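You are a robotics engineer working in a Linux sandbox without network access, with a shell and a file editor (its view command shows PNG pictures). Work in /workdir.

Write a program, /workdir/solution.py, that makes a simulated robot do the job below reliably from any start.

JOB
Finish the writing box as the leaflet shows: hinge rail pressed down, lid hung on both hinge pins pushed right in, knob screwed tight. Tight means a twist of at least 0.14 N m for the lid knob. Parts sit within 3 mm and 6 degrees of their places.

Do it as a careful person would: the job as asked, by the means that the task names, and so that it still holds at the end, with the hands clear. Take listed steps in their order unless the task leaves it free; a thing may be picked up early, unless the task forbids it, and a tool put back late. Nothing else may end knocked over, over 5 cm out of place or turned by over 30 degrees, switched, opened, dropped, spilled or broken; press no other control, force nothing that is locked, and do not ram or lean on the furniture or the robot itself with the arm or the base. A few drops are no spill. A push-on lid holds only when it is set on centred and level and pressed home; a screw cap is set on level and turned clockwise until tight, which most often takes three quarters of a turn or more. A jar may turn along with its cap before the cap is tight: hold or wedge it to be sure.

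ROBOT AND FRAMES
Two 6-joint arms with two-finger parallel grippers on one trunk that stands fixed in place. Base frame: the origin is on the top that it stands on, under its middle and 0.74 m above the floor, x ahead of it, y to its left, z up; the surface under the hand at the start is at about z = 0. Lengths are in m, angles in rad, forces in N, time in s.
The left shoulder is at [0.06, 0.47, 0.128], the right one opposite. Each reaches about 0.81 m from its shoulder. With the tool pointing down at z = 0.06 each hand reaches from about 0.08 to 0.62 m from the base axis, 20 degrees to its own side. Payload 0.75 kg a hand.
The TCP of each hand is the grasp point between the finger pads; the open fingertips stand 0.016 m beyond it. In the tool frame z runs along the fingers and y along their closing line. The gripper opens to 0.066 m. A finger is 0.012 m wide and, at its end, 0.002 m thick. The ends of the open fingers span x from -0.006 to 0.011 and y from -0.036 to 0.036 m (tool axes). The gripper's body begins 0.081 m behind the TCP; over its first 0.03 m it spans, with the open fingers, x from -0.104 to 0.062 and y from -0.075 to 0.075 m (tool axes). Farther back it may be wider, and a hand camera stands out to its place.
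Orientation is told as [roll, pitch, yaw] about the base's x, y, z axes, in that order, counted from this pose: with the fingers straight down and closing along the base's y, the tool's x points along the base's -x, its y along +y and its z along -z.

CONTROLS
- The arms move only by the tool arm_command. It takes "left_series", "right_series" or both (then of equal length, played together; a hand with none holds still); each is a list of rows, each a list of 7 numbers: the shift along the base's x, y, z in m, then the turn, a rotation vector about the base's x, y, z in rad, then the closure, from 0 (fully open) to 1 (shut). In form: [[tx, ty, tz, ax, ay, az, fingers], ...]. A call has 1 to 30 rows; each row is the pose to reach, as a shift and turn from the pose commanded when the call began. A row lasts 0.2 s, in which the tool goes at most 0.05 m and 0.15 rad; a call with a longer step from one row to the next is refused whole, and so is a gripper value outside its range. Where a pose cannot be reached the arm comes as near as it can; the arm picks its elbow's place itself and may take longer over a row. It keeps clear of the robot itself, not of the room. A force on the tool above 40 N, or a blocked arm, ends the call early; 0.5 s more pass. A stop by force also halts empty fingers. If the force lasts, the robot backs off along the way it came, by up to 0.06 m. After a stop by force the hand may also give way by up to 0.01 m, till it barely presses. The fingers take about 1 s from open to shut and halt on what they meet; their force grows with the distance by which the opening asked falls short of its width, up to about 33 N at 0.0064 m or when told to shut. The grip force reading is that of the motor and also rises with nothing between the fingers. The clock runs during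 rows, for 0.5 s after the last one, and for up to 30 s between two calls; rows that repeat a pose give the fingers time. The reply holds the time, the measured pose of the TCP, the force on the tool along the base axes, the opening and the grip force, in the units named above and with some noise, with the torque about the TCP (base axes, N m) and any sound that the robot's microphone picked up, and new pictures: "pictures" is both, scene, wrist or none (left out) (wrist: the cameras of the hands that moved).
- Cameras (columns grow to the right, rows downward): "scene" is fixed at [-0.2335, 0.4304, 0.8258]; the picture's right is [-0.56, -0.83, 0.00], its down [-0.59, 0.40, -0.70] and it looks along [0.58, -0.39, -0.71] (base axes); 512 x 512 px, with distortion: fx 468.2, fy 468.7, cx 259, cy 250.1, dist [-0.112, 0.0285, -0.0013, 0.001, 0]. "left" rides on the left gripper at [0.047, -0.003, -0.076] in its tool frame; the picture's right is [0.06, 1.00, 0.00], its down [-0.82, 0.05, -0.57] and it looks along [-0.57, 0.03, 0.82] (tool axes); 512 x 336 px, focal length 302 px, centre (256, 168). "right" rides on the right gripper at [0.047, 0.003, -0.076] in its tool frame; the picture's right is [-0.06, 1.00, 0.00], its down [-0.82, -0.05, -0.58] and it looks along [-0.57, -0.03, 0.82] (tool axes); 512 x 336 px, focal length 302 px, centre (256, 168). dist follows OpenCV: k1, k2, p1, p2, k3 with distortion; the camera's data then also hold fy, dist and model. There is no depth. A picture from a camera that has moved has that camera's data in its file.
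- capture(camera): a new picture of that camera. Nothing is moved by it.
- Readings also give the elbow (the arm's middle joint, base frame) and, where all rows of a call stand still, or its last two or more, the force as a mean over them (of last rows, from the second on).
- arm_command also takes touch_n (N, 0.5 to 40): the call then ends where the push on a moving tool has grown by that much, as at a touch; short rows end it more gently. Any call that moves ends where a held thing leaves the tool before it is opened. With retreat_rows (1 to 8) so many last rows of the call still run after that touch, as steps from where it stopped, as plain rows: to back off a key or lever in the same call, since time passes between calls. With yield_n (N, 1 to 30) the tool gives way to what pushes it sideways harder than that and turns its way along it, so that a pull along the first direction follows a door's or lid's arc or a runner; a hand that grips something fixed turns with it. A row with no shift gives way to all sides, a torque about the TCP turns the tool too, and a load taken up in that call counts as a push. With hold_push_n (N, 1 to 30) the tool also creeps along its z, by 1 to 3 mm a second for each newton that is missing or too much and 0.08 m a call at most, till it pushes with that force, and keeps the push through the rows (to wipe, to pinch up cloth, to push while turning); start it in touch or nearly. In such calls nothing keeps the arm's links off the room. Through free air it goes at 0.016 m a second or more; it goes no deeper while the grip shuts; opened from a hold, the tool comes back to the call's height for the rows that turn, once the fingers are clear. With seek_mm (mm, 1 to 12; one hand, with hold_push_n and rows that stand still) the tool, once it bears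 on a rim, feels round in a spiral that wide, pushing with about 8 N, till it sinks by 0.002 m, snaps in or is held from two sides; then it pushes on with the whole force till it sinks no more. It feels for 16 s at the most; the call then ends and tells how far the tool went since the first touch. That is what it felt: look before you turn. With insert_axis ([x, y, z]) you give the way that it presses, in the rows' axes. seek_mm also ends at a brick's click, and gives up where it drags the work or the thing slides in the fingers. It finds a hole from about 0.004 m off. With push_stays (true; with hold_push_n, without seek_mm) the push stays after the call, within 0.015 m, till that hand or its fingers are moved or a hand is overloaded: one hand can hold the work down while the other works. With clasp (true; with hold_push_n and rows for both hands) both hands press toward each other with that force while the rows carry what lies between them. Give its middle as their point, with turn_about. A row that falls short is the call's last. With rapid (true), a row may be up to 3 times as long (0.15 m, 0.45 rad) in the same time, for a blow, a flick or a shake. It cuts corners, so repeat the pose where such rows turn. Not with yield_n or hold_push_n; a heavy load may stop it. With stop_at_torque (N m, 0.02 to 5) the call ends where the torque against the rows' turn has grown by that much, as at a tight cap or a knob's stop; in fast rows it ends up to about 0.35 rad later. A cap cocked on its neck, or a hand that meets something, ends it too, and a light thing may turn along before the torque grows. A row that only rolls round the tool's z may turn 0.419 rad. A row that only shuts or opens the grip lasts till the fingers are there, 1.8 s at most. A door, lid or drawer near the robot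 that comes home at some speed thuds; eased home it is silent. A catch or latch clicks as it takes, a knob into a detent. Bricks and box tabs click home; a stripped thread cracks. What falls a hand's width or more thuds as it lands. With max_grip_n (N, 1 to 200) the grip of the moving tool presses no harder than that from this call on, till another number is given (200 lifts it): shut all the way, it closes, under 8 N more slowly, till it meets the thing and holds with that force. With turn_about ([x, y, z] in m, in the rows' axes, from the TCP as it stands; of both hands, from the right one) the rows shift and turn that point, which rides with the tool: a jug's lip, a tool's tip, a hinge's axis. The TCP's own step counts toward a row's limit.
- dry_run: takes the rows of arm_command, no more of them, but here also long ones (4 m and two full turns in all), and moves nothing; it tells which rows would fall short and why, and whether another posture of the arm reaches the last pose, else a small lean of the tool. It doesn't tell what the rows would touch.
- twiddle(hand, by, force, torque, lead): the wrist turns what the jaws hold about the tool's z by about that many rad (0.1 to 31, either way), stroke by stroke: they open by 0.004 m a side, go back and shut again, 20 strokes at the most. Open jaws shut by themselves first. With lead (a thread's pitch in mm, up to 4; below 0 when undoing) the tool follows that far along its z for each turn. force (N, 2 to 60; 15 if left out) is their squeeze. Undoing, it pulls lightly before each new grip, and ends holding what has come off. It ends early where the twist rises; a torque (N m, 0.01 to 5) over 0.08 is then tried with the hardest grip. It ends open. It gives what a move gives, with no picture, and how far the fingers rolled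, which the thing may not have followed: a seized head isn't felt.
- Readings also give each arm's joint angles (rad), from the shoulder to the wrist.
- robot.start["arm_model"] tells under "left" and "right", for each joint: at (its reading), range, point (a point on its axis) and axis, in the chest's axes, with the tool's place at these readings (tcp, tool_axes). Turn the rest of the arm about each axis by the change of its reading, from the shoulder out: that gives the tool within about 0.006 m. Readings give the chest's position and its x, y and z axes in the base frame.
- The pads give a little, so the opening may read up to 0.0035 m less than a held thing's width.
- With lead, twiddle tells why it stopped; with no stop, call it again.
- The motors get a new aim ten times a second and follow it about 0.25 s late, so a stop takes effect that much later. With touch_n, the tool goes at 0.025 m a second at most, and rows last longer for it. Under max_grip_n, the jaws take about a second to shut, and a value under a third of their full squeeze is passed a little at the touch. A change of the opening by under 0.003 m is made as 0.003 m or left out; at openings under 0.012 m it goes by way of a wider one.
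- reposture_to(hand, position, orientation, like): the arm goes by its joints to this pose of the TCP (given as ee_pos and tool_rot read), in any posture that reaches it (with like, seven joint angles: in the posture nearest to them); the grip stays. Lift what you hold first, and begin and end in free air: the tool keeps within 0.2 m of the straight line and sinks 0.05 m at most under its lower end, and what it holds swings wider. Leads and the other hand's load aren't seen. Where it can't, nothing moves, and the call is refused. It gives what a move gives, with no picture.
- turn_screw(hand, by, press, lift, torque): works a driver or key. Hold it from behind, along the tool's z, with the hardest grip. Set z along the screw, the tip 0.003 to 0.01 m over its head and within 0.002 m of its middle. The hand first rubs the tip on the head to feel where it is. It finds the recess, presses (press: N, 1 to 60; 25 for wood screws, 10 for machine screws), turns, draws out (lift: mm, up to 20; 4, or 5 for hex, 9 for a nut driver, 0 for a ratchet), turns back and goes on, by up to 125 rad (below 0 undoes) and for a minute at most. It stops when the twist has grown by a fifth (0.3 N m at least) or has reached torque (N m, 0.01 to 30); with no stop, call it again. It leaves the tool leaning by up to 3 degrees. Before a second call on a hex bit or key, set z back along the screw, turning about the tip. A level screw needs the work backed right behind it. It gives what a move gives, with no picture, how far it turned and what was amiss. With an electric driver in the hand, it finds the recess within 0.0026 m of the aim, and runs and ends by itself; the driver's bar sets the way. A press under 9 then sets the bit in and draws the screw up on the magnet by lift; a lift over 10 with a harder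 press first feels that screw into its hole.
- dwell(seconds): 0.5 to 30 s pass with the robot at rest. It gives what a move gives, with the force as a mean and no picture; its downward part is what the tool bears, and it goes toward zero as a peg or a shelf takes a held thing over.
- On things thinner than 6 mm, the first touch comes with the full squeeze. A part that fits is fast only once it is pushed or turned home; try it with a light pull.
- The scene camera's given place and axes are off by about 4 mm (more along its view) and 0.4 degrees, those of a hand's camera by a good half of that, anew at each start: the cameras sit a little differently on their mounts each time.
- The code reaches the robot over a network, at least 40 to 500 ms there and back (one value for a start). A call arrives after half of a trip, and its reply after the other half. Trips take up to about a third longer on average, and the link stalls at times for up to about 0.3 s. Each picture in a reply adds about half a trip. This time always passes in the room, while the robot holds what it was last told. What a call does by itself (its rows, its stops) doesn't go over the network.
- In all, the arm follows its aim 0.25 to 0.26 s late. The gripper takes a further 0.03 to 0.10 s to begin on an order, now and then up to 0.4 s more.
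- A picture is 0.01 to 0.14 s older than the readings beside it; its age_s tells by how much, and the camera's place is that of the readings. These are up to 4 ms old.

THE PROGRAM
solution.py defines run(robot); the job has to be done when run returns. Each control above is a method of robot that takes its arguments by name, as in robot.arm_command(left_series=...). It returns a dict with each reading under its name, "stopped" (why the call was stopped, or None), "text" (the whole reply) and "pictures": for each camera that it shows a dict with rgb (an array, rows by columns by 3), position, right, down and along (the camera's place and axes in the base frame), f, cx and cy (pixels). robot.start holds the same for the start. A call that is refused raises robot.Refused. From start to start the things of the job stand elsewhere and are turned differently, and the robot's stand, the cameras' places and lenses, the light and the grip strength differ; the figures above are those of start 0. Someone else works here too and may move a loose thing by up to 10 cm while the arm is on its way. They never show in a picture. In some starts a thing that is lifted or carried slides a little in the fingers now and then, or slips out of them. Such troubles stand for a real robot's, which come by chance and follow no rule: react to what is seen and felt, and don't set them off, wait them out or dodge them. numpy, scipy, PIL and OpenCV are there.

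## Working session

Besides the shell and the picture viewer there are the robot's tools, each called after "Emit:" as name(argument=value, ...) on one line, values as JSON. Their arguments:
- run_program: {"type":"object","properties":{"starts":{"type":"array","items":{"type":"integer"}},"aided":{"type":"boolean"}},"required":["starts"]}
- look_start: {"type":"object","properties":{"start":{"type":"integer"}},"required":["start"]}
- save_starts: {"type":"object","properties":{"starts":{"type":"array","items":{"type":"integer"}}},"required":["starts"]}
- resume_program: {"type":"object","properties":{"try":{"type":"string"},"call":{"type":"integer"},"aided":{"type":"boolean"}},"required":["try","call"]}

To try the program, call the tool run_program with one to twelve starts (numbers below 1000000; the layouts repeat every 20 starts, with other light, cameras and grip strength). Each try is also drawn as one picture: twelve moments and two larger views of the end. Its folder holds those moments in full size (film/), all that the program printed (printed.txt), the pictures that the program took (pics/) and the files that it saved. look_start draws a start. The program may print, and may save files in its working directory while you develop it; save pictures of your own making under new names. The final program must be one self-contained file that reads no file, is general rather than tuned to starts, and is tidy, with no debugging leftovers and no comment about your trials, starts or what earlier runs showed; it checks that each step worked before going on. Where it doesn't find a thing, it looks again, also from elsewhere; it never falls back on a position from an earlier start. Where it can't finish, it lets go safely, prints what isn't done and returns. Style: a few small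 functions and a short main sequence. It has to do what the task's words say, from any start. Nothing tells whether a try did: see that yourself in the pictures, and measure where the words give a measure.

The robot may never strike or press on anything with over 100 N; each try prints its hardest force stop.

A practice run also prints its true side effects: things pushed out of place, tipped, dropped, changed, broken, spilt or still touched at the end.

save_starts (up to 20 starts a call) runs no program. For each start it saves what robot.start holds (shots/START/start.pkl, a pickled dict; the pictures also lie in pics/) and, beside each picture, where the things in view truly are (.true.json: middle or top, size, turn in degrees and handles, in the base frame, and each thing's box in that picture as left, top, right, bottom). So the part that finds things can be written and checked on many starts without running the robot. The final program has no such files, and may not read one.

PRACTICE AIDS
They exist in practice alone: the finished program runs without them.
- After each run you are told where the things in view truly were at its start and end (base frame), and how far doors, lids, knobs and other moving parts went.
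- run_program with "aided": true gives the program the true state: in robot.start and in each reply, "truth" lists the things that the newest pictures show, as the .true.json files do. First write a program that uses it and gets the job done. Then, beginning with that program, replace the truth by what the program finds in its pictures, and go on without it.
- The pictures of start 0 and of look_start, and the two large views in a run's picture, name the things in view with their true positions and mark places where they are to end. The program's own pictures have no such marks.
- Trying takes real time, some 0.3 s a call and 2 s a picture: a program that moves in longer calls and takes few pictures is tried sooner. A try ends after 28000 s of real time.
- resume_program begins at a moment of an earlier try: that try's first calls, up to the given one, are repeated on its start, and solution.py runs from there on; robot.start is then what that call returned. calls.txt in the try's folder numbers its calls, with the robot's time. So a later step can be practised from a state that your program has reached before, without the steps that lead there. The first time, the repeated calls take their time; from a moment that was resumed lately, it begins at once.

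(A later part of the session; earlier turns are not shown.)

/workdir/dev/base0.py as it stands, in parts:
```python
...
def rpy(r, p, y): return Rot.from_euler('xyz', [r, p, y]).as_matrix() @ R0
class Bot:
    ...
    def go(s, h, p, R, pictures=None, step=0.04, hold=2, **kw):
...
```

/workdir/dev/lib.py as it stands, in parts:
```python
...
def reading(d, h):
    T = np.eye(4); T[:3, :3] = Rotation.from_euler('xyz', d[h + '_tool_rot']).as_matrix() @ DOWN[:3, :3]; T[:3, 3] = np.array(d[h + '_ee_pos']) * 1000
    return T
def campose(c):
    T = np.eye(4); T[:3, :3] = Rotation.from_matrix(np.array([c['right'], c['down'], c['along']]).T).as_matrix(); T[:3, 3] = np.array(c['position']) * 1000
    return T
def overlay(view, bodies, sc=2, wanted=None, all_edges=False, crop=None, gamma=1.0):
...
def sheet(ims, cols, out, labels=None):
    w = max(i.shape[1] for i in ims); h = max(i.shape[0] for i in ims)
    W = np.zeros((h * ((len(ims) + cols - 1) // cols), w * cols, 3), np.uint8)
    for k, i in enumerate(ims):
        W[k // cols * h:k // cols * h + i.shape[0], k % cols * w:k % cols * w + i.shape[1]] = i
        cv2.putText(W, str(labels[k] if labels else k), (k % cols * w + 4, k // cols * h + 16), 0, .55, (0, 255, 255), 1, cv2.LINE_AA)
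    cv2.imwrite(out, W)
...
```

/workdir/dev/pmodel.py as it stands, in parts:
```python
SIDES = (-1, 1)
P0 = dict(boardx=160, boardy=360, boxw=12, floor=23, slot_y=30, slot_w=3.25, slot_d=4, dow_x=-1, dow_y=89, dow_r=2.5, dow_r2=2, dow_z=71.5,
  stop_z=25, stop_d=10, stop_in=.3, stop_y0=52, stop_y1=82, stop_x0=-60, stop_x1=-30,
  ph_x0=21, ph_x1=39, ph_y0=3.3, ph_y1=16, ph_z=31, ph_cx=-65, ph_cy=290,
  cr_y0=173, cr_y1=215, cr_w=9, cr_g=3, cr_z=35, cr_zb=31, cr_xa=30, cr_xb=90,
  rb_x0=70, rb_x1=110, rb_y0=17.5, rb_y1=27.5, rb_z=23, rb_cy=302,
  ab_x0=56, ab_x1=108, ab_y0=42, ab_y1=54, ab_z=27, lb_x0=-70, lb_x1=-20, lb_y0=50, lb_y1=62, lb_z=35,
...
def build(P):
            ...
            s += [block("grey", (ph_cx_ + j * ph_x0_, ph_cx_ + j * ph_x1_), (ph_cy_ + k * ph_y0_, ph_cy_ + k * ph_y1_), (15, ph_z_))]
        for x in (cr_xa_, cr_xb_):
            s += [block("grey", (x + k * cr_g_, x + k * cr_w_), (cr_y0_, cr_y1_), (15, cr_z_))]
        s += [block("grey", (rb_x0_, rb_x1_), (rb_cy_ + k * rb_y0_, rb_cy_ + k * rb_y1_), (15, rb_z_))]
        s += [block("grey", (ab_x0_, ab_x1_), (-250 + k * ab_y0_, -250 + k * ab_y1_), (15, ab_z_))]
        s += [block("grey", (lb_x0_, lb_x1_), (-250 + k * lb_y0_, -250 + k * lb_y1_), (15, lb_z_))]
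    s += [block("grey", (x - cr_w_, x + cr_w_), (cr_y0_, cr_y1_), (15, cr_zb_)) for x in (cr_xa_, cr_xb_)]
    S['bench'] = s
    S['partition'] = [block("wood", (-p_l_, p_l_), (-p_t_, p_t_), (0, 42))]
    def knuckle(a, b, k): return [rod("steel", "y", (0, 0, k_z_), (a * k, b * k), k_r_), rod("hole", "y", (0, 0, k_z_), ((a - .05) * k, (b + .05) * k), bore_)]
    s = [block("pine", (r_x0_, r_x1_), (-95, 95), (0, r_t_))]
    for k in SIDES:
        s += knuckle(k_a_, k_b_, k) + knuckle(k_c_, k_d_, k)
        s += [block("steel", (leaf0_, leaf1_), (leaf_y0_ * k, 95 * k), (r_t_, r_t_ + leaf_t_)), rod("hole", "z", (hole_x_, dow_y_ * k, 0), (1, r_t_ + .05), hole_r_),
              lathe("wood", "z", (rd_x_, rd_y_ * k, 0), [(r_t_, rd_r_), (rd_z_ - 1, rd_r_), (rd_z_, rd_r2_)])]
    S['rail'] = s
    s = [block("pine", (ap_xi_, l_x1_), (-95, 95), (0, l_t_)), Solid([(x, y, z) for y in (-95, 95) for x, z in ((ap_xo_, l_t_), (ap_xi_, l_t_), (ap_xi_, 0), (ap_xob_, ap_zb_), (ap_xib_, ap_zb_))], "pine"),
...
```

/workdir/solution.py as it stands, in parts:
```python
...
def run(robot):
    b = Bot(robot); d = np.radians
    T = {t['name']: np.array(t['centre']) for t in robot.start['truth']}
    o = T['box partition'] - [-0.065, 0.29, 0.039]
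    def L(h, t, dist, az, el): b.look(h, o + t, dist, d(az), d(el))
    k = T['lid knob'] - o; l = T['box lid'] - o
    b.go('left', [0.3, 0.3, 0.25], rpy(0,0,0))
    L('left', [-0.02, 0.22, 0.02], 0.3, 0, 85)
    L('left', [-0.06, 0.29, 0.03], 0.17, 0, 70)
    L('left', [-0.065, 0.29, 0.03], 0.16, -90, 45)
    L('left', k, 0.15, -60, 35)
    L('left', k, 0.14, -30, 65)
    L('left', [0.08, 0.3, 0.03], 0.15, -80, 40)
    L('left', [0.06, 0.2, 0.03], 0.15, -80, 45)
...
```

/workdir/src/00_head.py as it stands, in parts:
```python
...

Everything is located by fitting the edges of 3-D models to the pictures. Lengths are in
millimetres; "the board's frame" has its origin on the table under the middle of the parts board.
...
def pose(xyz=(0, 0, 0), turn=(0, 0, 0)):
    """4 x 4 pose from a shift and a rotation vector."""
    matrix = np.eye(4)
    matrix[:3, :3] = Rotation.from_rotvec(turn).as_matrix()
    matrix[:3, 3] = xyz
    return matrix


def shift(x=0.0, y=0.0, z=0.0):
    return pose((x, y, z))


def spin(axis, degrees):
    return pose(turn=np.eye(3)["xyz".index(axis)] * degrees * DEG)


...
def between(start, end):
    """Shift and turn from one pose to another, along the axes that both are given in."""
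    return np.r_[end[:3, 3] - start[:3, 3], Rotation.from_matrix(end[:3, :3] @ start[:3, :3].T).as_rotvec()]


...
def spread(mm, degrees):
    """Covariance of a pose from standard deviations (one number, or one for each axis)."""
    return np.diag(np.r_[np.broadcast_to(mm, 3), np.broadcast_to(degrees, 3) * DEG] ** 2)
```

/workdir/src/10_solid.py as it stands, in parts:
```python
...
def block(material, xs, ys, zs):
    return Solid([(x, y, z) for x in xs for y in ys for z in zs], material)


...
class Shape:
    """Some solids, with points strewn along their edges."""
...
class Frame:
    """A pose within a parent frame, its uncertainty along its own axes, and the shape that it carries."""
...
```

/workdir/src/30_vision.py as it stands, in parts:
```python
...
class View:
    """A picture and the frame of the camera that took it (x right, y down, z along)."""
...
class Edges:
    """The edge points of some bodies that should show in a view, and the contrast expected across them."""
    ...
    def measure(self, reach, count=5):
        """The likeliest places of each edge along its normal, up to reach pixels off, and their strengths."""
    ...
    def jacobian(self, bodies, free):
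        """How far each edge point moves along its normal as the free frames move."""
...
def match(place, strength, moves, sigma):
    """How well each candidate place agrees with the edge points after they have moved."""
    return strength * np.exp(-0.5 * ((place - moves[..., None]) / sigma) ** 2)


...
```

```bash
cd /workdir; cat > dev/bundle.py <<'EOF'
exec(open('/workdir/dev/lib.py').read())
exec(open('/workdir/dev/pmodel.py').read())
import scipy.sparse as sp, scipy.sparse.linalg as spl
P = dict(P0)
if os.path.exists('/workdir/dev/P.json'): P.update(json.load(open('/workdir/dev/P.json')))
RealSolid = Solid
class Stub:
    def __init__(s, p, m): s.points = np.array(p, float)
def vertices(P):
    global Solid
    Solid = Stub; S = build(P); Solid = RealSolid
    return {k: np.vstack([x.points for x in v]) for k, v in S.items()}
def shapes(P):
    out = {}
    for k, sol in build(P).items():
        sh = Shape(sol, 1.5 if k == 'bench' else 0.7); ia = []; off = 0
        for s in sol:
            for a, b, _, _ in s.edges:
                n = int(np.ceil(np.linalg.norm(b - a) / (1.5 if k == 'bench' else 0.7)))
                i = np.argmin(np.abs(s.points - a).sum(1)) + off; j = np.argmin(np.abs(s.points - b).sum(1)) + off
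                ia += [(i, j, (m + .5) / n) for m in range(n)]
            off += len(s.points)
        sh.ia = np.array(ia); sh.key = k; out[k] = sh
    return out
def load(runs):
    SH = shapes(P); B = Frame('bench', None, np.eye(4), SH['bench']); data = []
    for run in runs:
        s = int(run.split('start')[1]); T0 = {}
        for t in json.load(open(f'/workdir/shots/{s}/pics/000_scene.true.json'))['things']: T0[t['name']] = t
        org = np.array(T0['box partition']['centre']) * 1000 - (-65, 290, 39)
        lid = T0['box lid']
        parts = [Frame('partition', B, shift(-65, 290, 18), SH['partition'], spread((.3, .2, .2), .2)), Frame('rail', B, shift(66, -250, 27), SH['rail'], spread((.4, .2, .2), .2)),
           Frame('rest', B, shift(90, 302, 23), SH['rest'], spread(.2, .2)), Frame('pinA', B, shift(30, 218, 33.3), SH['pin'], spread(.3, .3)), Frame('pinB', B, shift(90, 170, 33.3) @ spin('z', 180), SH['pin'], spread(.3, .3)),
           Frame('knob', B, pose(np.array(T0['lid knob']['centre']) * 1000 - org - (0, 0, 12)), SH['knob'], spread((.5, .5, .1), .1)),
           Frame('lid', B, pose(np.array(lid['centre']) * 1000 - org) @ spin('z', lid['yaw'] + 90) @ shift(45, 0, -1.7), SH['lid'], spread(.7, .5 + lid['tilt'] * .7))]
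        for p in parts: p.prior, p.cov0 = p.pose, p.cov
        log = pickle.load(open(f'/workdir/runs/{run}/log.pkl', 'rb')); mounts = {}
        for i, d in enumerate(log):
            for t in d.get('truth', []):
                if t['name'] == 'hinged box board': last = t
        basef = inv(pose(np.array(last['centre']) * (1000, 1000, 0)) @ spin('z', last['yaw'] + 90))
        for i, d in enumerate(log):
            for h, c in d.get('pictures', {}).items():
                if run[:3] == '005' and i in (4, 5, 6): continue
                if run[:3] == '004' and i in (14, 17, 19, 35, 27, 28): continue
                base = inv(pose(org)) if run[:3] != '005' or i < 4 else basef
                T = reading(d, h)
                hand = Frame('hand', B, base @ T, cov=spread(5, 2.5)); hand.prior, hand.cov0 = hand.pose, hand.cov
                if h not in mounts:
                    m = mounts[h] = Frame('mount', None, inv(T) @ campose(c), cov=spread(1.3, .15)); m.prior, m.cov0 = m.pose, m.cov
                cam = Frame('cam', hand, mounts[h].pose); 
                fs = [Frame('f', hand, shift(0, k * 500 * d[h + '_opening']), SH['f', k]) for k in SIDES]
                v = View(cam, c); v.bodies = [B] + parts + fs; v.hand = hand; v.parts = parts; v.name = f'{run} {i}'; v.fs = fs; v.d = d; v.h = h; v.base = base; v.run = run
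                data.append(v)
    return data
def bundle(data, names, iters=4, reach=4):
    for it in range(iters):
        SH = shapes(P); V0 = vertices(P)
        dV = {k: np.stack([(vertices({**P, n: P[n] + .01})[k] - V0[k]) / .01 for n in names], -1) for k in V0} if it == 0 else dV
        frames = []
        for v in data:
            for b in v.bodies: b.shape = SH[b.shape.key]
            for f in [v.hand] + v.parts:
                if f not in frames: frames.append(f)
        rows = []; found = []
        for v in data:
            e = Edges(v, v.bodies, v.bodies[:-2], 2.0); e.measure(reach); free = [v.hand] + v.parts
            J = e.jacobian(v.bodies, free); Jp = np.zeros((len(J), len(names)))
            for o in np.unique(e.owner):
                m = e.owner == o; b = v.bodies[o]; ia = b.shape.ia[e.index[m]]
                dP = dV[b.shape.key][ia[:, 0].astype(int)] * (1 - ia[:, 2])[:, None, None] + dV[b.shape.key][ia[:, 1].astype(int)] * ia[:, 2][:, None, None]
                pull = e.jacobian(v.bodies, [b])[m, :3] if o else -e.jacobian(v.bodies, [v.hand])[m, :3] @ v.hand.pose[:3, :3].T
                Jp[m] = np.einsum('ni,nik->nk', pull, dP)
            cols = np.r_[np.concatenate([6 * frames.index(f) + np.arange(6) for f in free]), 6 * len(frames) + np.arange(len(names))]
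            Jf = sp.coo_matrix(np.c_[J, Jp]); rows.append(sp.csr_matrix((Jf.data, (Jf.row, cols[Jf.col])), shape=(len(J), 6 * len(frames) + len(names))))
            found.append((e.place, e.strength, e.weight))
        J = sp.vstack(rows); place, strength, weight = map(np.concatenate, zip(*found))
        info = sp.block_diag([inv(f.cov0) for f in frames] + [np.eye(len(names)) / 1.0]).toarray()
        mean = np.r_[np.concatenate([six(inv(f.pose) @ f.prior) for f in frames]), np.zeros(len(names))]
        step = np.zeros(len(mean))
        for sigma in np.geomspace(reach * .7 if it < iters - 1 else 1.2, .8, 6):
            odds = match(place, strength, J @ step, sigma); total = odds.sum(1) + 1e-9
            trust = weight * total / (total + .15) * np.minimum(total, 1) ** .5 / (.5 * sigma) ** 2
            N = (J.T @ sp.diags(trust) @ J).toarray() + info
            step = np.linalg.solve(N, J.T @ (trust * (odds * place).sum(1) / total) + info @ mean)
        for k, f in enumerate(frames): f.pose = f.pose @ pose(step[6 * k:6 * k + 3], step[6 * k + 3:6 * k + 6])
        for n, s in zip(names, step[-len(names):]): P[n] += s
        print('iter', it, 'inliers', (total > .3).mean(), flush=True)
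    sd = np.sqrt(np.diag(inv(N)))[-len(names):]
    print('  '.join(f'{n}={P[n]:.2f}({s:.2f})' for n, s in zip(names, sd)))
    SH = shapes(P)
    for v in data:
        for b in v.bodies: b.shape = SH[b.shape.key]
EOF
cat > /tmp/t4.py <<'EOF'
exec(open('/workdir/dev/bundle.py').read())
data = load(['003_start0', '004_start9', '005_start1', '005_start18', '005_start5', '005_start11'])
good = []
for v in data:
    lid = v.parts[-1]
    tal = fit([v], v.bodies, [v.hand, lid], v.bodies[:-2], rounds=4); lid.cov = lid.cov + spread(.3, .2)
    t = sum(tal.values()); 
    if t[0] / t[1] > .6: good.append(v)
    else: print(v.name, t)
bundle(good, [n for n in P if not n.startswith('f_')], 6)
json.dump(P, open('/workdir/dev/P.json', 'w'))
for v in good:
    if v.name.endswith(' 2'):
        print(v.run, [(p.name, six(p.pose)[:3].round(1).tolist()) for p in v.parts])
sheet([overlay(v, v.bodies, 1.5, v.bodies[:-2]) for v in good if v.run == '005_start1'][1::2], 3, '/tmp/a.png')
EOF
time python3 /tmp/t4.py
```

```text
004_start9 1 [251.11 443.  ]
004_start9 2 [245.25 429.  ]
004_start9 3 [205.17 425.  ]
004_start9 4 [175.87 403.  ]
004_start9 5 [198.83 439.  ]
004_start9 6 [225.98 471.  ]
004_start9 10 [ 97.6 191. ]
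004_start9 12 [336.47 573.  ]
004_start9 13 [252.68 459.  ]
004_start9 18 [371.54 686.  ]
iter 0 inliers 0.7705069556539387
iter 1 inliers 0.7964040900454524
iter 2 inliers 0.7985234863747217
iter 3 inliers 0.7994858779974098
iter 4 inliers 0.8045530843474612
iter 5 inliers 0.8072798542193789
boardx=159.63(0.02)  boardy=359.90(0.03)  boxw=11.99(0.01)  floor=18.78(0.08)  slot_y=30.02(0.03)  slot_w=3.32(0.02)  slot_d=3.93(0.04)  dow_x=-2.17(0.04)  dow_y=88.97(0.03)  dow_r=2.28(0.03)  dow_r2=1.80(0.09)  dow_z=72.12(0.34)  stop_z=20.63(0.03)  stop_d=12.88(0.02)  stop_in=0.64(0.03)  stop_y0=51.97(0.03)  stop_y1=81.77(0.03)  stop_x0=-62.82(0.03)  stop_x1=-26.77(0.03)  ph_x0=21.08(0.02)  ph_x1=39.02(0.02)  ph_y0=3.64(0.03)  ph_y1=15.99(0.02)  ph_z=32.68(0.04)  ph_cx=-64.97(0.03)  ph_cy=290.29(0.03)  cr_y0=173.11(0.03)  cr_y1=214.98(0.03)  cr_w=8.99(0.01)  cr_g=3.08(0.02)  cr_z=34.76(0.02)  cr_zb=34.77(0.02)  cr_xa=30.21(0.02)  cr_xb=90.27(0.03)  rb_x0=70.40(0.04)  rb_x1=110.19(0.07)  rb_y0=17.61(0.03)  rb_y1=27.47(0.03)  rb_z=22.65(0.05)  rb_cy=302.73(0.03)  ab_x0=58.26(0.03)  ab_x1=105.95(0.16)  ab_y0=39.12(0.02)  ab_y1=50.90(0.02)  ab_z=26.93(0.04)  lb_x0=-74.83(0.06)  lb_x1=-14.94(0.06)  lb_y0=39.28(0.05)  lb_y1=51.08(0.05)  lb_z=34.96(0.05)  p_l=51.49(0.03)  p_t=2.99(0.02)  r_x0=0.67(0.02)  r_x1=36.54(0.03)  r_t=8.87(0.03)  k_z=14.51(0.03)  k_r=4.45(0.01)  k_a=45.33(0.03)  k_b=60.84(0.03)  k_c=79.29(0.03)  k_d=94.67(0.03)  k_e=62.00(0.03)  k_f=78.08(0.03)  bore=2.56(0.02)  leaf0=5.52(0.02)  leaf1=15.95(0.02)  leaf_t=1.21(0.03)  leaf_y0=45.23(0.02)  hole_x=19.59(0.04)  hole_r=2.61(0.03)  rd_x=23.38(0.04)  rd_y=26.09(0.03)  rd_r=2.29(0.02)  rd_r2=-0.94(0.72)  rd_z=13.38(0.08)  l_x1=-0.66(0.02)  l_t=8.71(0.04)  ap_xo=-90.95(0.03)  ap_xi=-83.94(0.12)  ap_zb=-17.26(0.08)  ap_xob=-94.90(0.04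)  ap_xib=-87.34(0.08)  st_x=-49.37(0.04)  st_r=1.93(0.03)  st_z=19.25(0.11)  pin_tip=-50.32(0.12)  pin_cone=-43.75(0.19)  pin_rt=0.76(0.08)  pin_r=3.24(0.02)  pin_h=10.34(0.08)  pin_R=4.94(0.02)  pin_e=13.53(0.08)  pin_re=2.11(0.10)  kn_r0=8.33(0.05)  kn_z0=2.88(0.31)  kn_rn=7.34(0.15)  kn_z1=11.30(0.71)  kn_r1=8.91(0.92)  kn_z2=13.58(0.10)  kn_R=12.98(0.03)  kn_z3=20.83(0.13)  kn_r4=10.66(0.19)  kn_z4=24.29(0.25)  kn_r5=7.19(1.00)  re_w=9.82(0.02)  re_l=39.69(0.03)  re_wi=4.89(0.03)  re_zi=9.84(0.10)
003_start0 [('partition', [-64.9, 290.3, 17.9]), ('rail', [66.6, -249.9, 27.5]), ('rest', [90.2, 302.1, 23.1]), ('pinA', [30.7, 217.5, 33.1]), ('pinB', [90.6, 170.4, 33.2]), ('knob', [-39.8, 246.1, 15.0]), ('lid', [-92.5, -264.3, 35.7])]
005_start1 [('partition', [-65.1, 290.1, 17.5]), ('rail', [66.2, -249.5, 27.2]), ('rest', [90.2, 302.8, 22.9]), ('pinA', [30.6, 218.2, 33.2]), ('pinB', [90.5, 170.8, 33.0]), ('knob', [-47.1, 251.6, 15.1]), ('lid', [-1.7, -249.2, 35.3])]
005_start18 [('partition', [-65.1, 290.4, 17.9]), ('rail', [66.3, -249.1, 27.4]), ('rest', [89.4, 303.1, 22.5]), ('pinA', [30.1, 218.3, 33.2]), ('pinB', [90.3, 171.3, 33.0]), ('knob', [-11.7, 214.2, 15.0]), ('lid', [-54.5, -279.2, 17.4])]
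005_start5 [('partition', [-65.0, 290.3, 17.8]), ('rail', [65.8, -249.1, 27.2]), ('rest', [89.7, 303.4, 23.1]), ('pinA', [29.9, 219.3, 33.3]), ('pinB', [90.1, 169.9, 33.4]), ('knob', [-75.0, 124.5, 15.0]), ('lid', [-2.4, -250.1, 35.3])]
005_start11 [('partition', [-65.0, 290.3, 18.0]), ('rail', [66.5, -250.1, 27.3]), ('rest', [90.3, 302.2, 23.0]), ('pinA', [30.6, 217.3, 33.3]), ('pinB', [90.6, 170.8, 33.4]), ('knob', [-49.0, 125.1, 14.8]), ('lid', [-78.1, -273.2, 36.7])]
real	1m1.280s
user	1m54.497s
sys	0m1.823s
```

View /tmp/a.png

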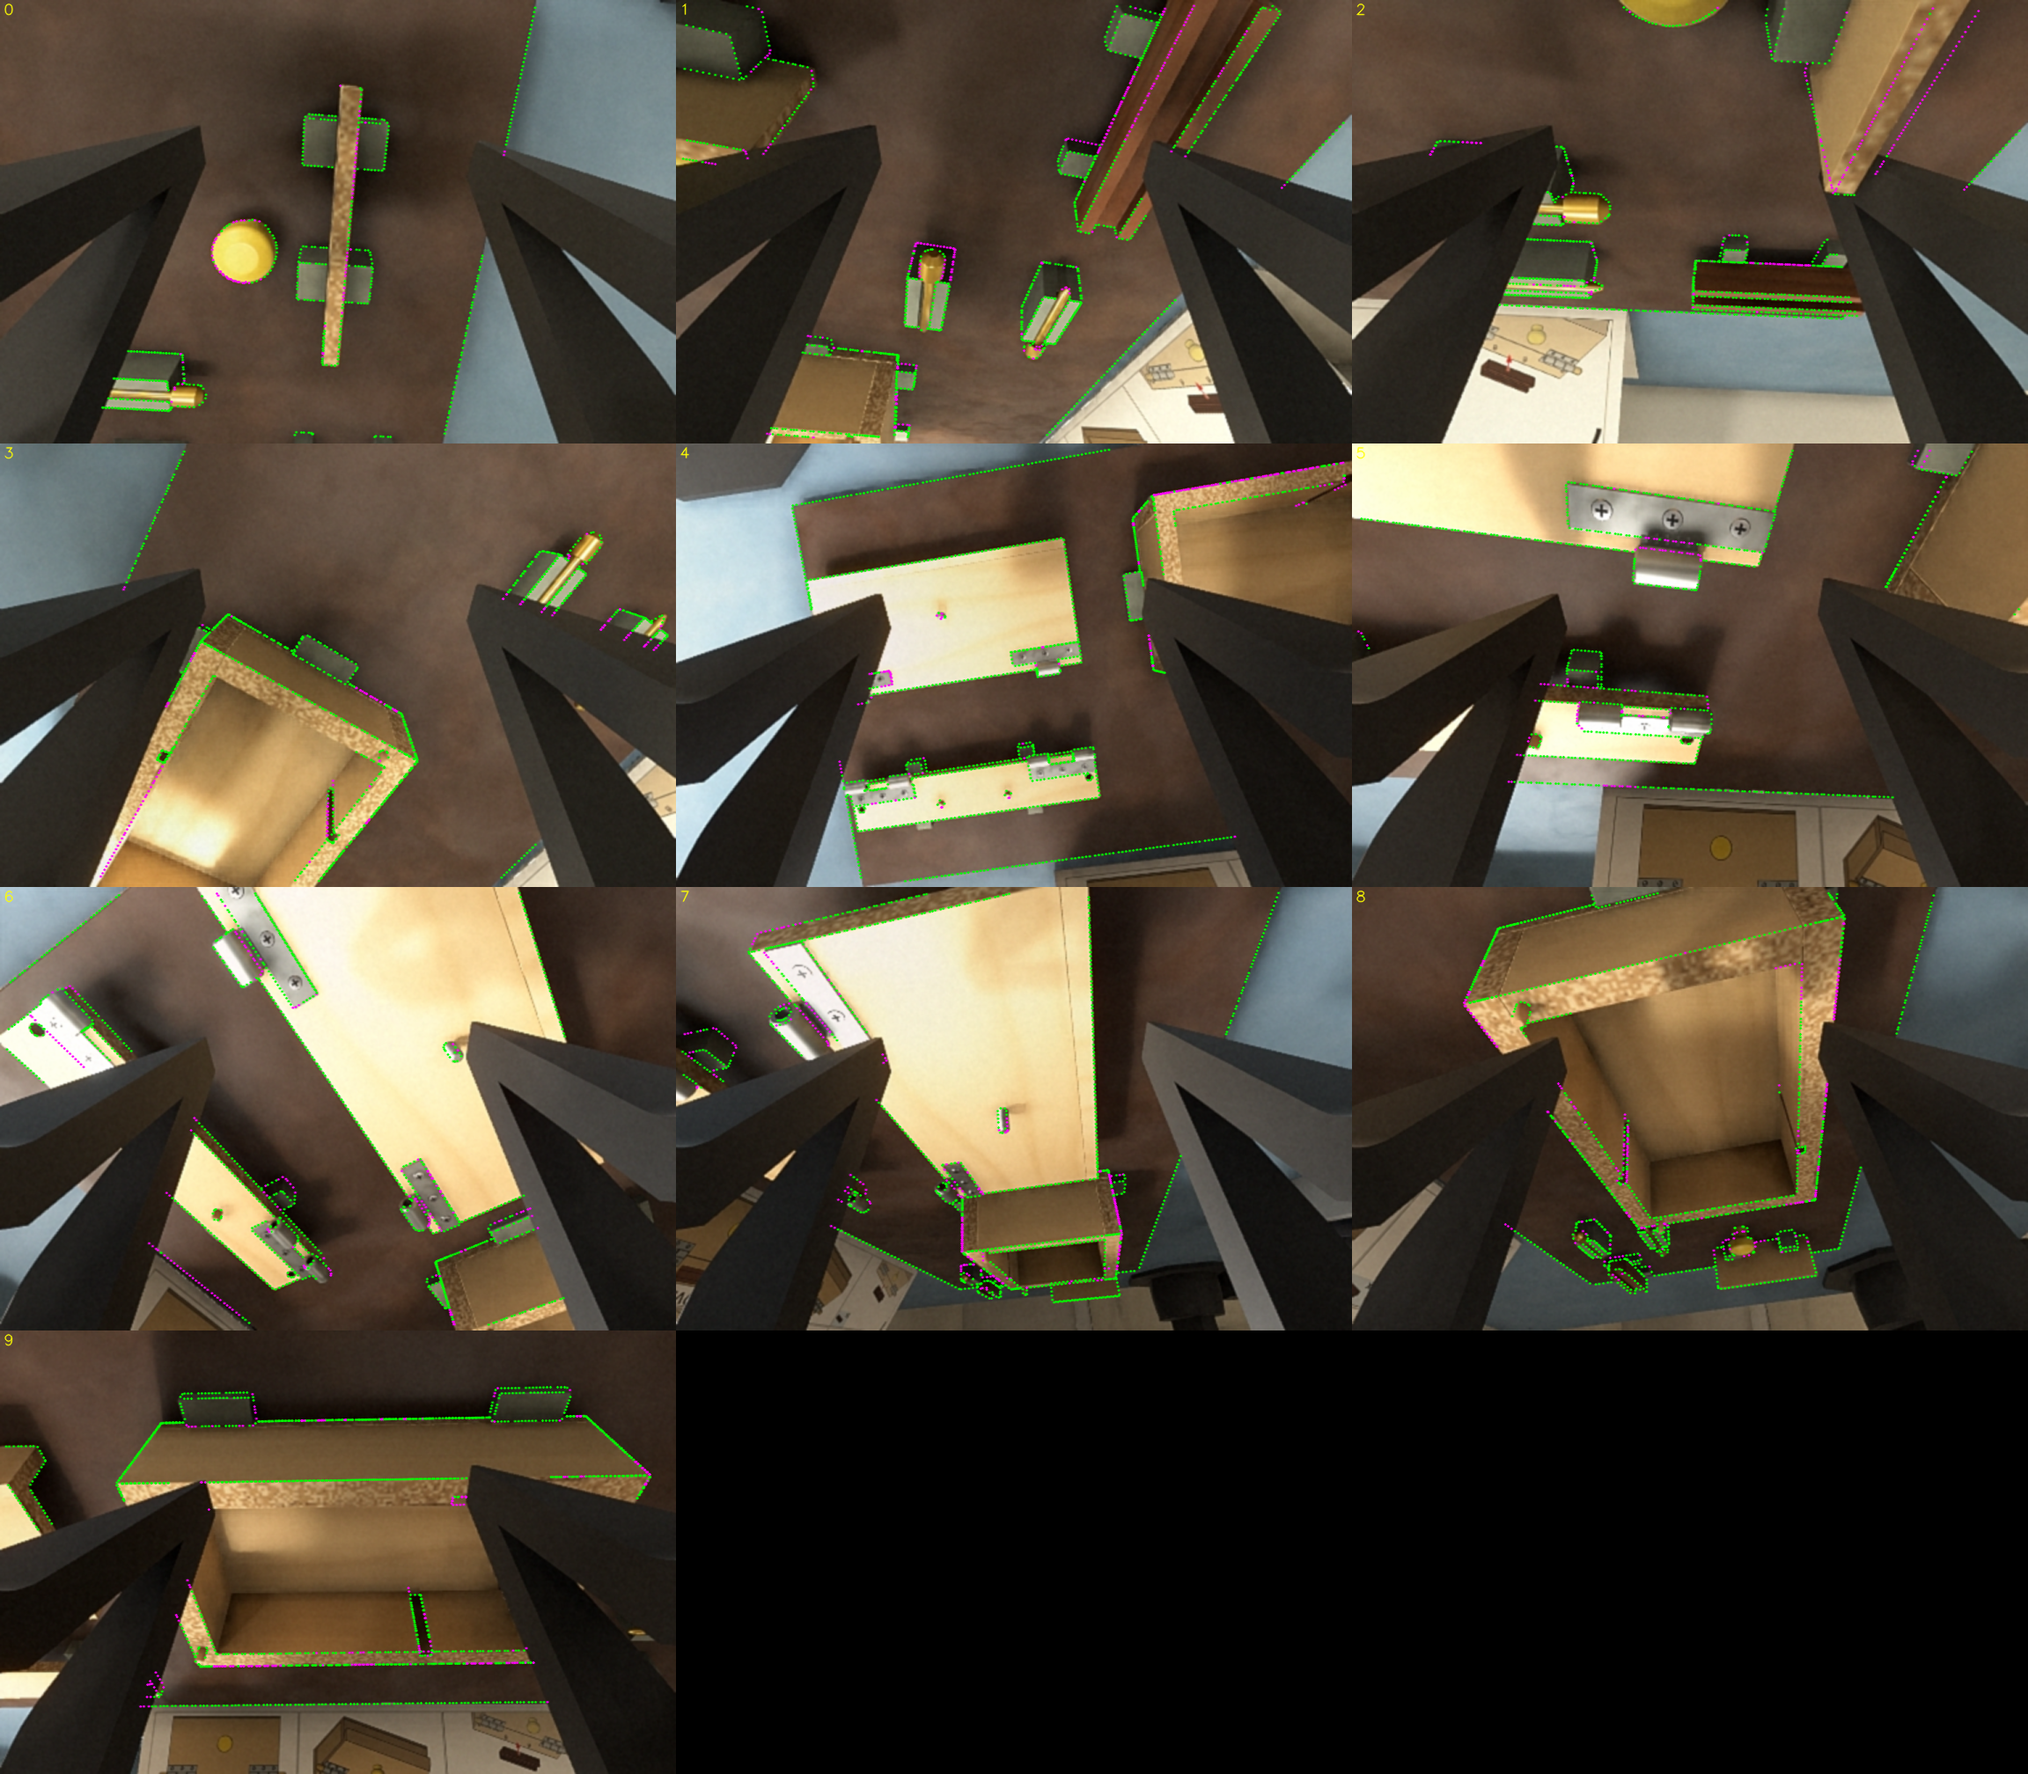

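```bash
cd /workdir; cat > /tmp/t5.py <<'EOF'
exec(open('/workdir/dev/bundle.py').read())
SH = shapes(P)
data = []
def add(d, h, mount=None):
    c = d['pictures'][h]; T = reading(d, h)
    hand = Frame('hand', None, T)
    cam = mount or Frame('cam', hand, inv(T) @ campose(c), cov=spread(1.4, .15))
    if not mount: cam.prior, cam.cov0 = cam.pose, cam.cov
    fs = [Frame('f', cam.parent, shift(0, k * 500 * d[h + '_opening']), SH['f', k]) for k in SIDES]
    bg = Frame('bg', cam.parent, np.eye(4), Shape([block('table', (-900, 900), (-900, 900), (200, 210))], 1000))
    v = View(cam, c); v.bodies = [bg] + fs + [bg, bg][:0]; v.hand = cam; v.parts = []; data.append(v); return cam
for s in range(20):
    d = pickle.load(open(f'/workdir/shots/{s}/start.pkl', 'rb'))
    for h in ('left', 'right'): add(d, h)
log = pickle.load(open('runs/004_start9/log.pkl', 'rb'))
for d in log[2:7]: add(d, 'left', data[18].hand)
add(log[31], 'right', data[19].hand)
P.update(f_z=15.5, f_xa=7, f_xb=-3, f_yo=27, f_xc=23)
names = ['f_xa', 'f_xb', 'f_z', 'f_t', 'f_y', 'f_xd', 'f_yi', 'f_yo', 'f_xc']
for it in range(5):
    SH = shapes(P); V0 = vertices(P); dV = {k: np.stack([(vertices({**P, n: P[n] + .01})[k] - V0[k]) / .01 for n in names], -1) for k in V0}
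    N = np.eye(len(names)) / 4; g = np.zeros(len(names)); E = []
    for v in data:
        for b in v.bodies[1:]: b.shape = SH[b.shape.key]
        v.hand.pose, v.hand.cov = v.hand.prior, v.hand.cov0
        fit([v], v.bodies, [v.hand], v.bodies[1:], rounds=3)
        e = Edges(v, v.bodies, v.bodies[1:], 2.); e.measure(8); J = e.jacobian(v.bodies, [v.hand]); Jp = np.zeros((len(J), len(names)))
        for o in (1, 2):
            m = e.owner == o; b = v.bodies[o]; ia = b.shape.ia[e.index[m]]
            dP = dV[b.shape.key][ia[:, 0].astype(int)] * (1 - ia[:, 2])[:, None, None] + dV[b.shape.key][ia[:, 1].astype(int)] * ia[:, 2][:, None, None]
            Jp[m] = np.einsum('ni,nik->nk', e.jacobian(v.bodies, [b])[m, :3], dP)
        sg = (4, 3, 2, 1.2, 1)[it]
        odds = match(e.place, e.strength, np.zeros(len(J)), sg); total = odds.sum(1) + 1e-9
        w = e.weight * total / (total + .15) * np.minimum(total, 1) ** .5 / (.5 * sg) ** 2; r = (odds * e.place).sum(1) / total
        A = J.T @ (J * w[:, None]) + inv(v.hand.cov0); Bm = J.T @ (Jp * w[:, None]); a = J.T @ (w * r) + inv(v.hand.cov0) @ six(inv(v.hand.pose) @ v.hand.prior)
        N += Jp.T @ (Jp * w[:, None]) - Bm.T @ np.linalg.solve(A, Bm); g += Jp.T @ (w * r) - Bm.T @ np.linalg.solve(A, a)
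        E.append(np.r_[between(v.hand.prior, v.hand.pose) * (1, 1, 1, 57, 57, 57), np.sqrt(np.diag(v.hand.cov))[:3], (total > .3).mean()])
    for n, s in zip(names, np.linalg.solve(N, g)): P[n] += s
    print({n: round(P[n], 2) for n in names}); E = np.array(E); print(E[:40].mean(0), E[:40].std(0))
print(E[[18, 40, 41, 42, 43, 44, 19, 45]])
json.dump(P, open('/workdir/dev/P.json', 'w'))
ims = [overlay(v, v.bodies, 1.3, v.bodies[1:], gamma=.6) for v in (data[0], data[5], data[41], data[43], data[45])]
ims.append(cv2.resize(cv2.imread('runs/004_start9/pics/018_left.png')[10:150, :260], None, fx=2.55, fy=2.55, interpolation=cv2.INTER_CUBIC))
sheet(ims, 3, '/tmp/a.png')
EOF
python3 /tmp/t5.py
```

```text
{'f_xa': np.float64(8.03), 'f_xb': np.float64(-1.79), 'f_z': np.float64(14.92), 'f_t': np.float64(0.65), 'f_y': np.float64(-0.13), 'f_xd': np.float64(-28.93), 'f_yi': np.float64(8.13), 'f_yo': np.float64(28.61), 'f_xc': np.float64(24.94)}
[-1.21 -0.58 -0.43  0.02  0.2  -0.01  0.26  0.19  0.18  0.81] [2.05 1.62 1.83 0.12 0.23 0.13 0.02 0.02 0.04 0.09]
{'f_xa': np.float64(8.33), 'f_xb': np.float64(-1.62), 'f_z': np.float64(14.92), 'f_t': np.float64(0.95), 'f_y': np.float64(-0.15), 'f_xd': np.float64(-30.82), 'f_yi': np.float64(8.52), 'f_yo': np.float64(31.4), 'f_xc': np.float64(25.02)}
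[-0.35 -0.38 -0.67  0.05  0.04  0.05  0.25  0.16  0.16  0.88] [1.71 1.8  1.91 0.19 0.09 0.13 0.01 0.01 0.02 0.12]
{'f_xa': np.float64(8.26), 'f_xb': np.float64(-1.75), 'f_z': np.float64(15.2), 'f_t': np.float64(1.19), 'f_y': np.float64(-0.04), 'f_xd': np.float64(-30.71), 'f_yi': np.float64(8.27), 'f_yo': np.float64(32.95), 'f_xc': np.float64(24.52)}
[ 0.15 -0.73 -0.08 -0.   -0.13  0.01  0.21  0.15  0.13  0.9 ] [1.75 1.78 2.09 0.17 0.1  0.15 0.02 0.01 0.02 0.11]
{'f_xa': np.float64(8.09), 'f_xb': np.float64(-1.95), 'f_z': np.float64(15.51), 'f_t': np.float64(1.45), 'f_y': np.float64(0.07), 'f_xd': np.float64(-30.27), 'f_yi': np.float64(8.01), 'f_yo': np.float64(34.5), 'f_xc': np.float64(23.99)}
[ 0.03 -0.74 -0.03 -0.   -0.04  0.01  0.2   0.15  0.12  0.9 ] [1.77 1.77 2.1  0.16 0.09 0.15 0.02 0.01 0.02 0.11]
{'f_xa': np.float64(8.15), 'f_xb': np.float64(-1.88), 'f_z': np.float64(15.31), 'f_t': np.float64(1.49), 'f_y': np.float64(0.02), 'f_xd': np.float64(-29.59), 'f_yi': np.float64(7.67), 'f_yo': np.float64(35.36), 'f_xc': np.float64(23.72)}
[-0.03 -0.73 -0.03 -0.   -0.02  0.01  0.2   0.15  0.12  0.89] [1.78 1.75 2.11 0.15 0.09 0.15 0.02 0.01 0.02 0.11]
[[-0.15 -5.05  1.42 -0.15  0.05  0.09  0.19  0.15  0.11  0.94]
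 [ 0.01 -5.18  0.8  -0.15  0.09  0.04  0.19  0.14  0.18  0.92]
 [ 0.14 -5.2   0.42 -0.16  0.09  0.04  0.2   0.14  0.22  0.96]
 [ 0.04 -5.17  0.33 -0.14  0.16  0.03  0.21  0.16  0.36  0.96]
 [ 1.16 -5.27 -2.38 -0.09  0.17  0.07  0.22  0.22  0.72  0.95]
 [ 1.18 -3.97  0.73  0.01  0.09  0.06  0.22  0.31  1.37  0.66]
 [-1.07 -3.18  1.92  0.01  0.    0.23  0.21  0.15  0.12  0.87]
 [-0.67 -2.11 -0.11 -0.02  0.14  0.04  0.22  0.34  1.34  0.47]]
```

View /tmp/a.png

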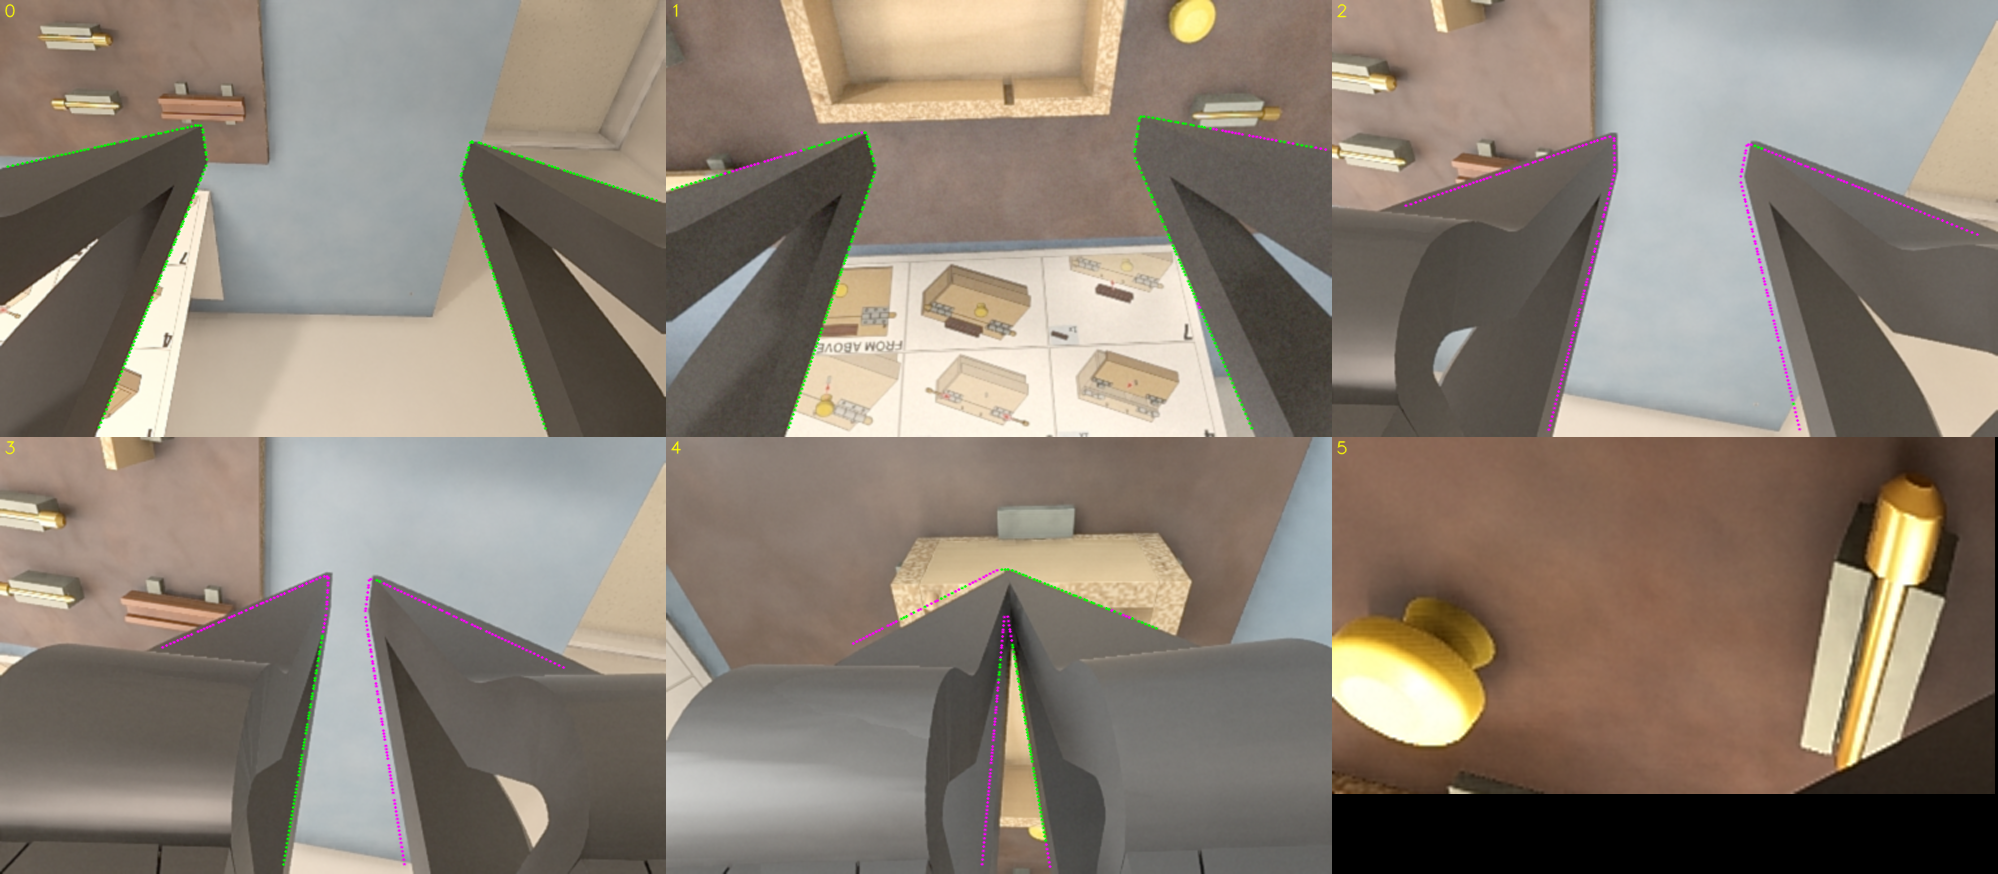

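```bash
cd /workdir; cat dev/base0.py > solution.py; cat >> solution.py <<'EOF'
def run(robot):
    b = Bot(robot); d = np.radians
    T = {t['name']: np.array(t['centre']) for t in robot.start['truth']}
    o = T['box partition'] - [-0.065, 0.29, 0.039]
    b.go('left', [0.3, 0.3, 0.25], rpy(0,0,0)); b.go('right', [0.3, -0.35, 0.25], rpy(0,0,0))
    b.go('left', o + [-0.06, 0.09, 0.13], rpy(0,0.25,0)); b.go('right', o + [-0.06, -0.12, 0.13], rpy(0,0.25,0))
    log = []; c = np.zeros(6)
    def step(rows, pic=False, tag=''):
        nonlocal c
        rows = [list(r) + [0] for r in rows]
        r = robot.arm_command(left_series=rows, right_series=rows, **({'pictures': 'wrist'} if pic else {}))
        c = c + rows[-1][:6]; r['cmd'] = c; r['tag'] = tag; r['rows'] = rows; log.append(r)
    step([np.zeros(6)] * 3, True)
    for ax in range(6):
        e = np.eye(6)[ax] * (0.002 if ax < 3 else 0.008)
        for k, s in enumerate([1] * 6 + [-1] * 12 + [1] * 6):
            step([e * s] * 3, k % 6 == 5, f'ax{ax}')
    for t in (3, 10):
        r = robot.dwell(seconds=t); r['cmd'] = c; r['tag'] = 'dwell'; log.append(r)
    rng = np.random.default_rng(0)
    for k in range(24):
        e = np.r_[rng.normal(size=3) * 0.004, rng.normal(size=3) * 0.02]
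        step([e] * 3, k % 3 == 2, 'rand')
    pickle.dump((robot.start, log), open('log.pkl', 'wb'))
EOF
```

```text
(no output)
```

Emit:
run_program(starts=[1], aided=true)

```text
start 1: the program ran to its end; ended at 291 s after 175 calls; force stops 0; side effects: none; picture: runs/006_start1/film.png
truly, at the start (base frame, m): box partition middle [0.255, 0.3, 0.039], turned -90.0 degrees; box lid middle [0.274, -0.24, 0.037], turned -90.0 degrees; pen rest middle [0.41, 0.312, 0.031], turned -90.0 degrees; hinge pin middle [0.35, 0.209, 0.033], turned 0.0 degrees; hinge pin middle [0.41, 0.199, 0.033], turned 180.0 degrees; hinge rail middle [0.402, -0.24, 0.037], turned -90.0 degrees; lid knob middle [0.273, 0.261, 0.027], turned -175.0 degrees
truly, at the end (base frame, m): box partition middle [0.255, 0.3, 0.039], turned -90.0 degrees; box lid middle [0.274, -0.24, 0.037], turned -90.0 degrees; pen rest middle [0.41, 0.312, 0.031], turned -90.0 degrees; hinge pin middle [0.35, 0.209, 0.033], turned 0.0 degrees; hinge pin middle [0.41, 0.199, 0.033], turned 180.0 degrees; hinge rail middle [0.402, -0.24, 0.037], turned -90.0 degrees; lid knob middle [0.273, 0.261, 0.027], turned -175.0 degrees; plywood writing box middle [0.275, 0.01, 0.044], turned -90.0 degrees; hinged box board middle [0.32, 0.01, 0.018], turned -90.0 degrees; writing box leaflet middle [0.608, -0.032, 0.133], turned -90.0 degrees
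left go [0.3  0.3  0.25] err [-1.   2.1  2.9] [-0.2 -0.3  0.3] None [0.7, -0.6, 1.3] 1.9
right go [ 0.3  -0.35  0.25] err [ 2.3 -0.2 -1.4] [-0.5  0.4  0.2] None [2.4, 0.6, -0.1] 4.2
left go [0.26 0.1  0.13] err [-1.   1.1 -5. ] [ 0.8 -0.1 -0.6] None [-3.2, 4.6, -1.1] 6.7
right go [ 0.26 -0.11  0.13] err [-2.8 -4.2 -0.1] [-0.6 -0.9 -0.3] None [-1.9, -4.2, -0.9] 9.4
```

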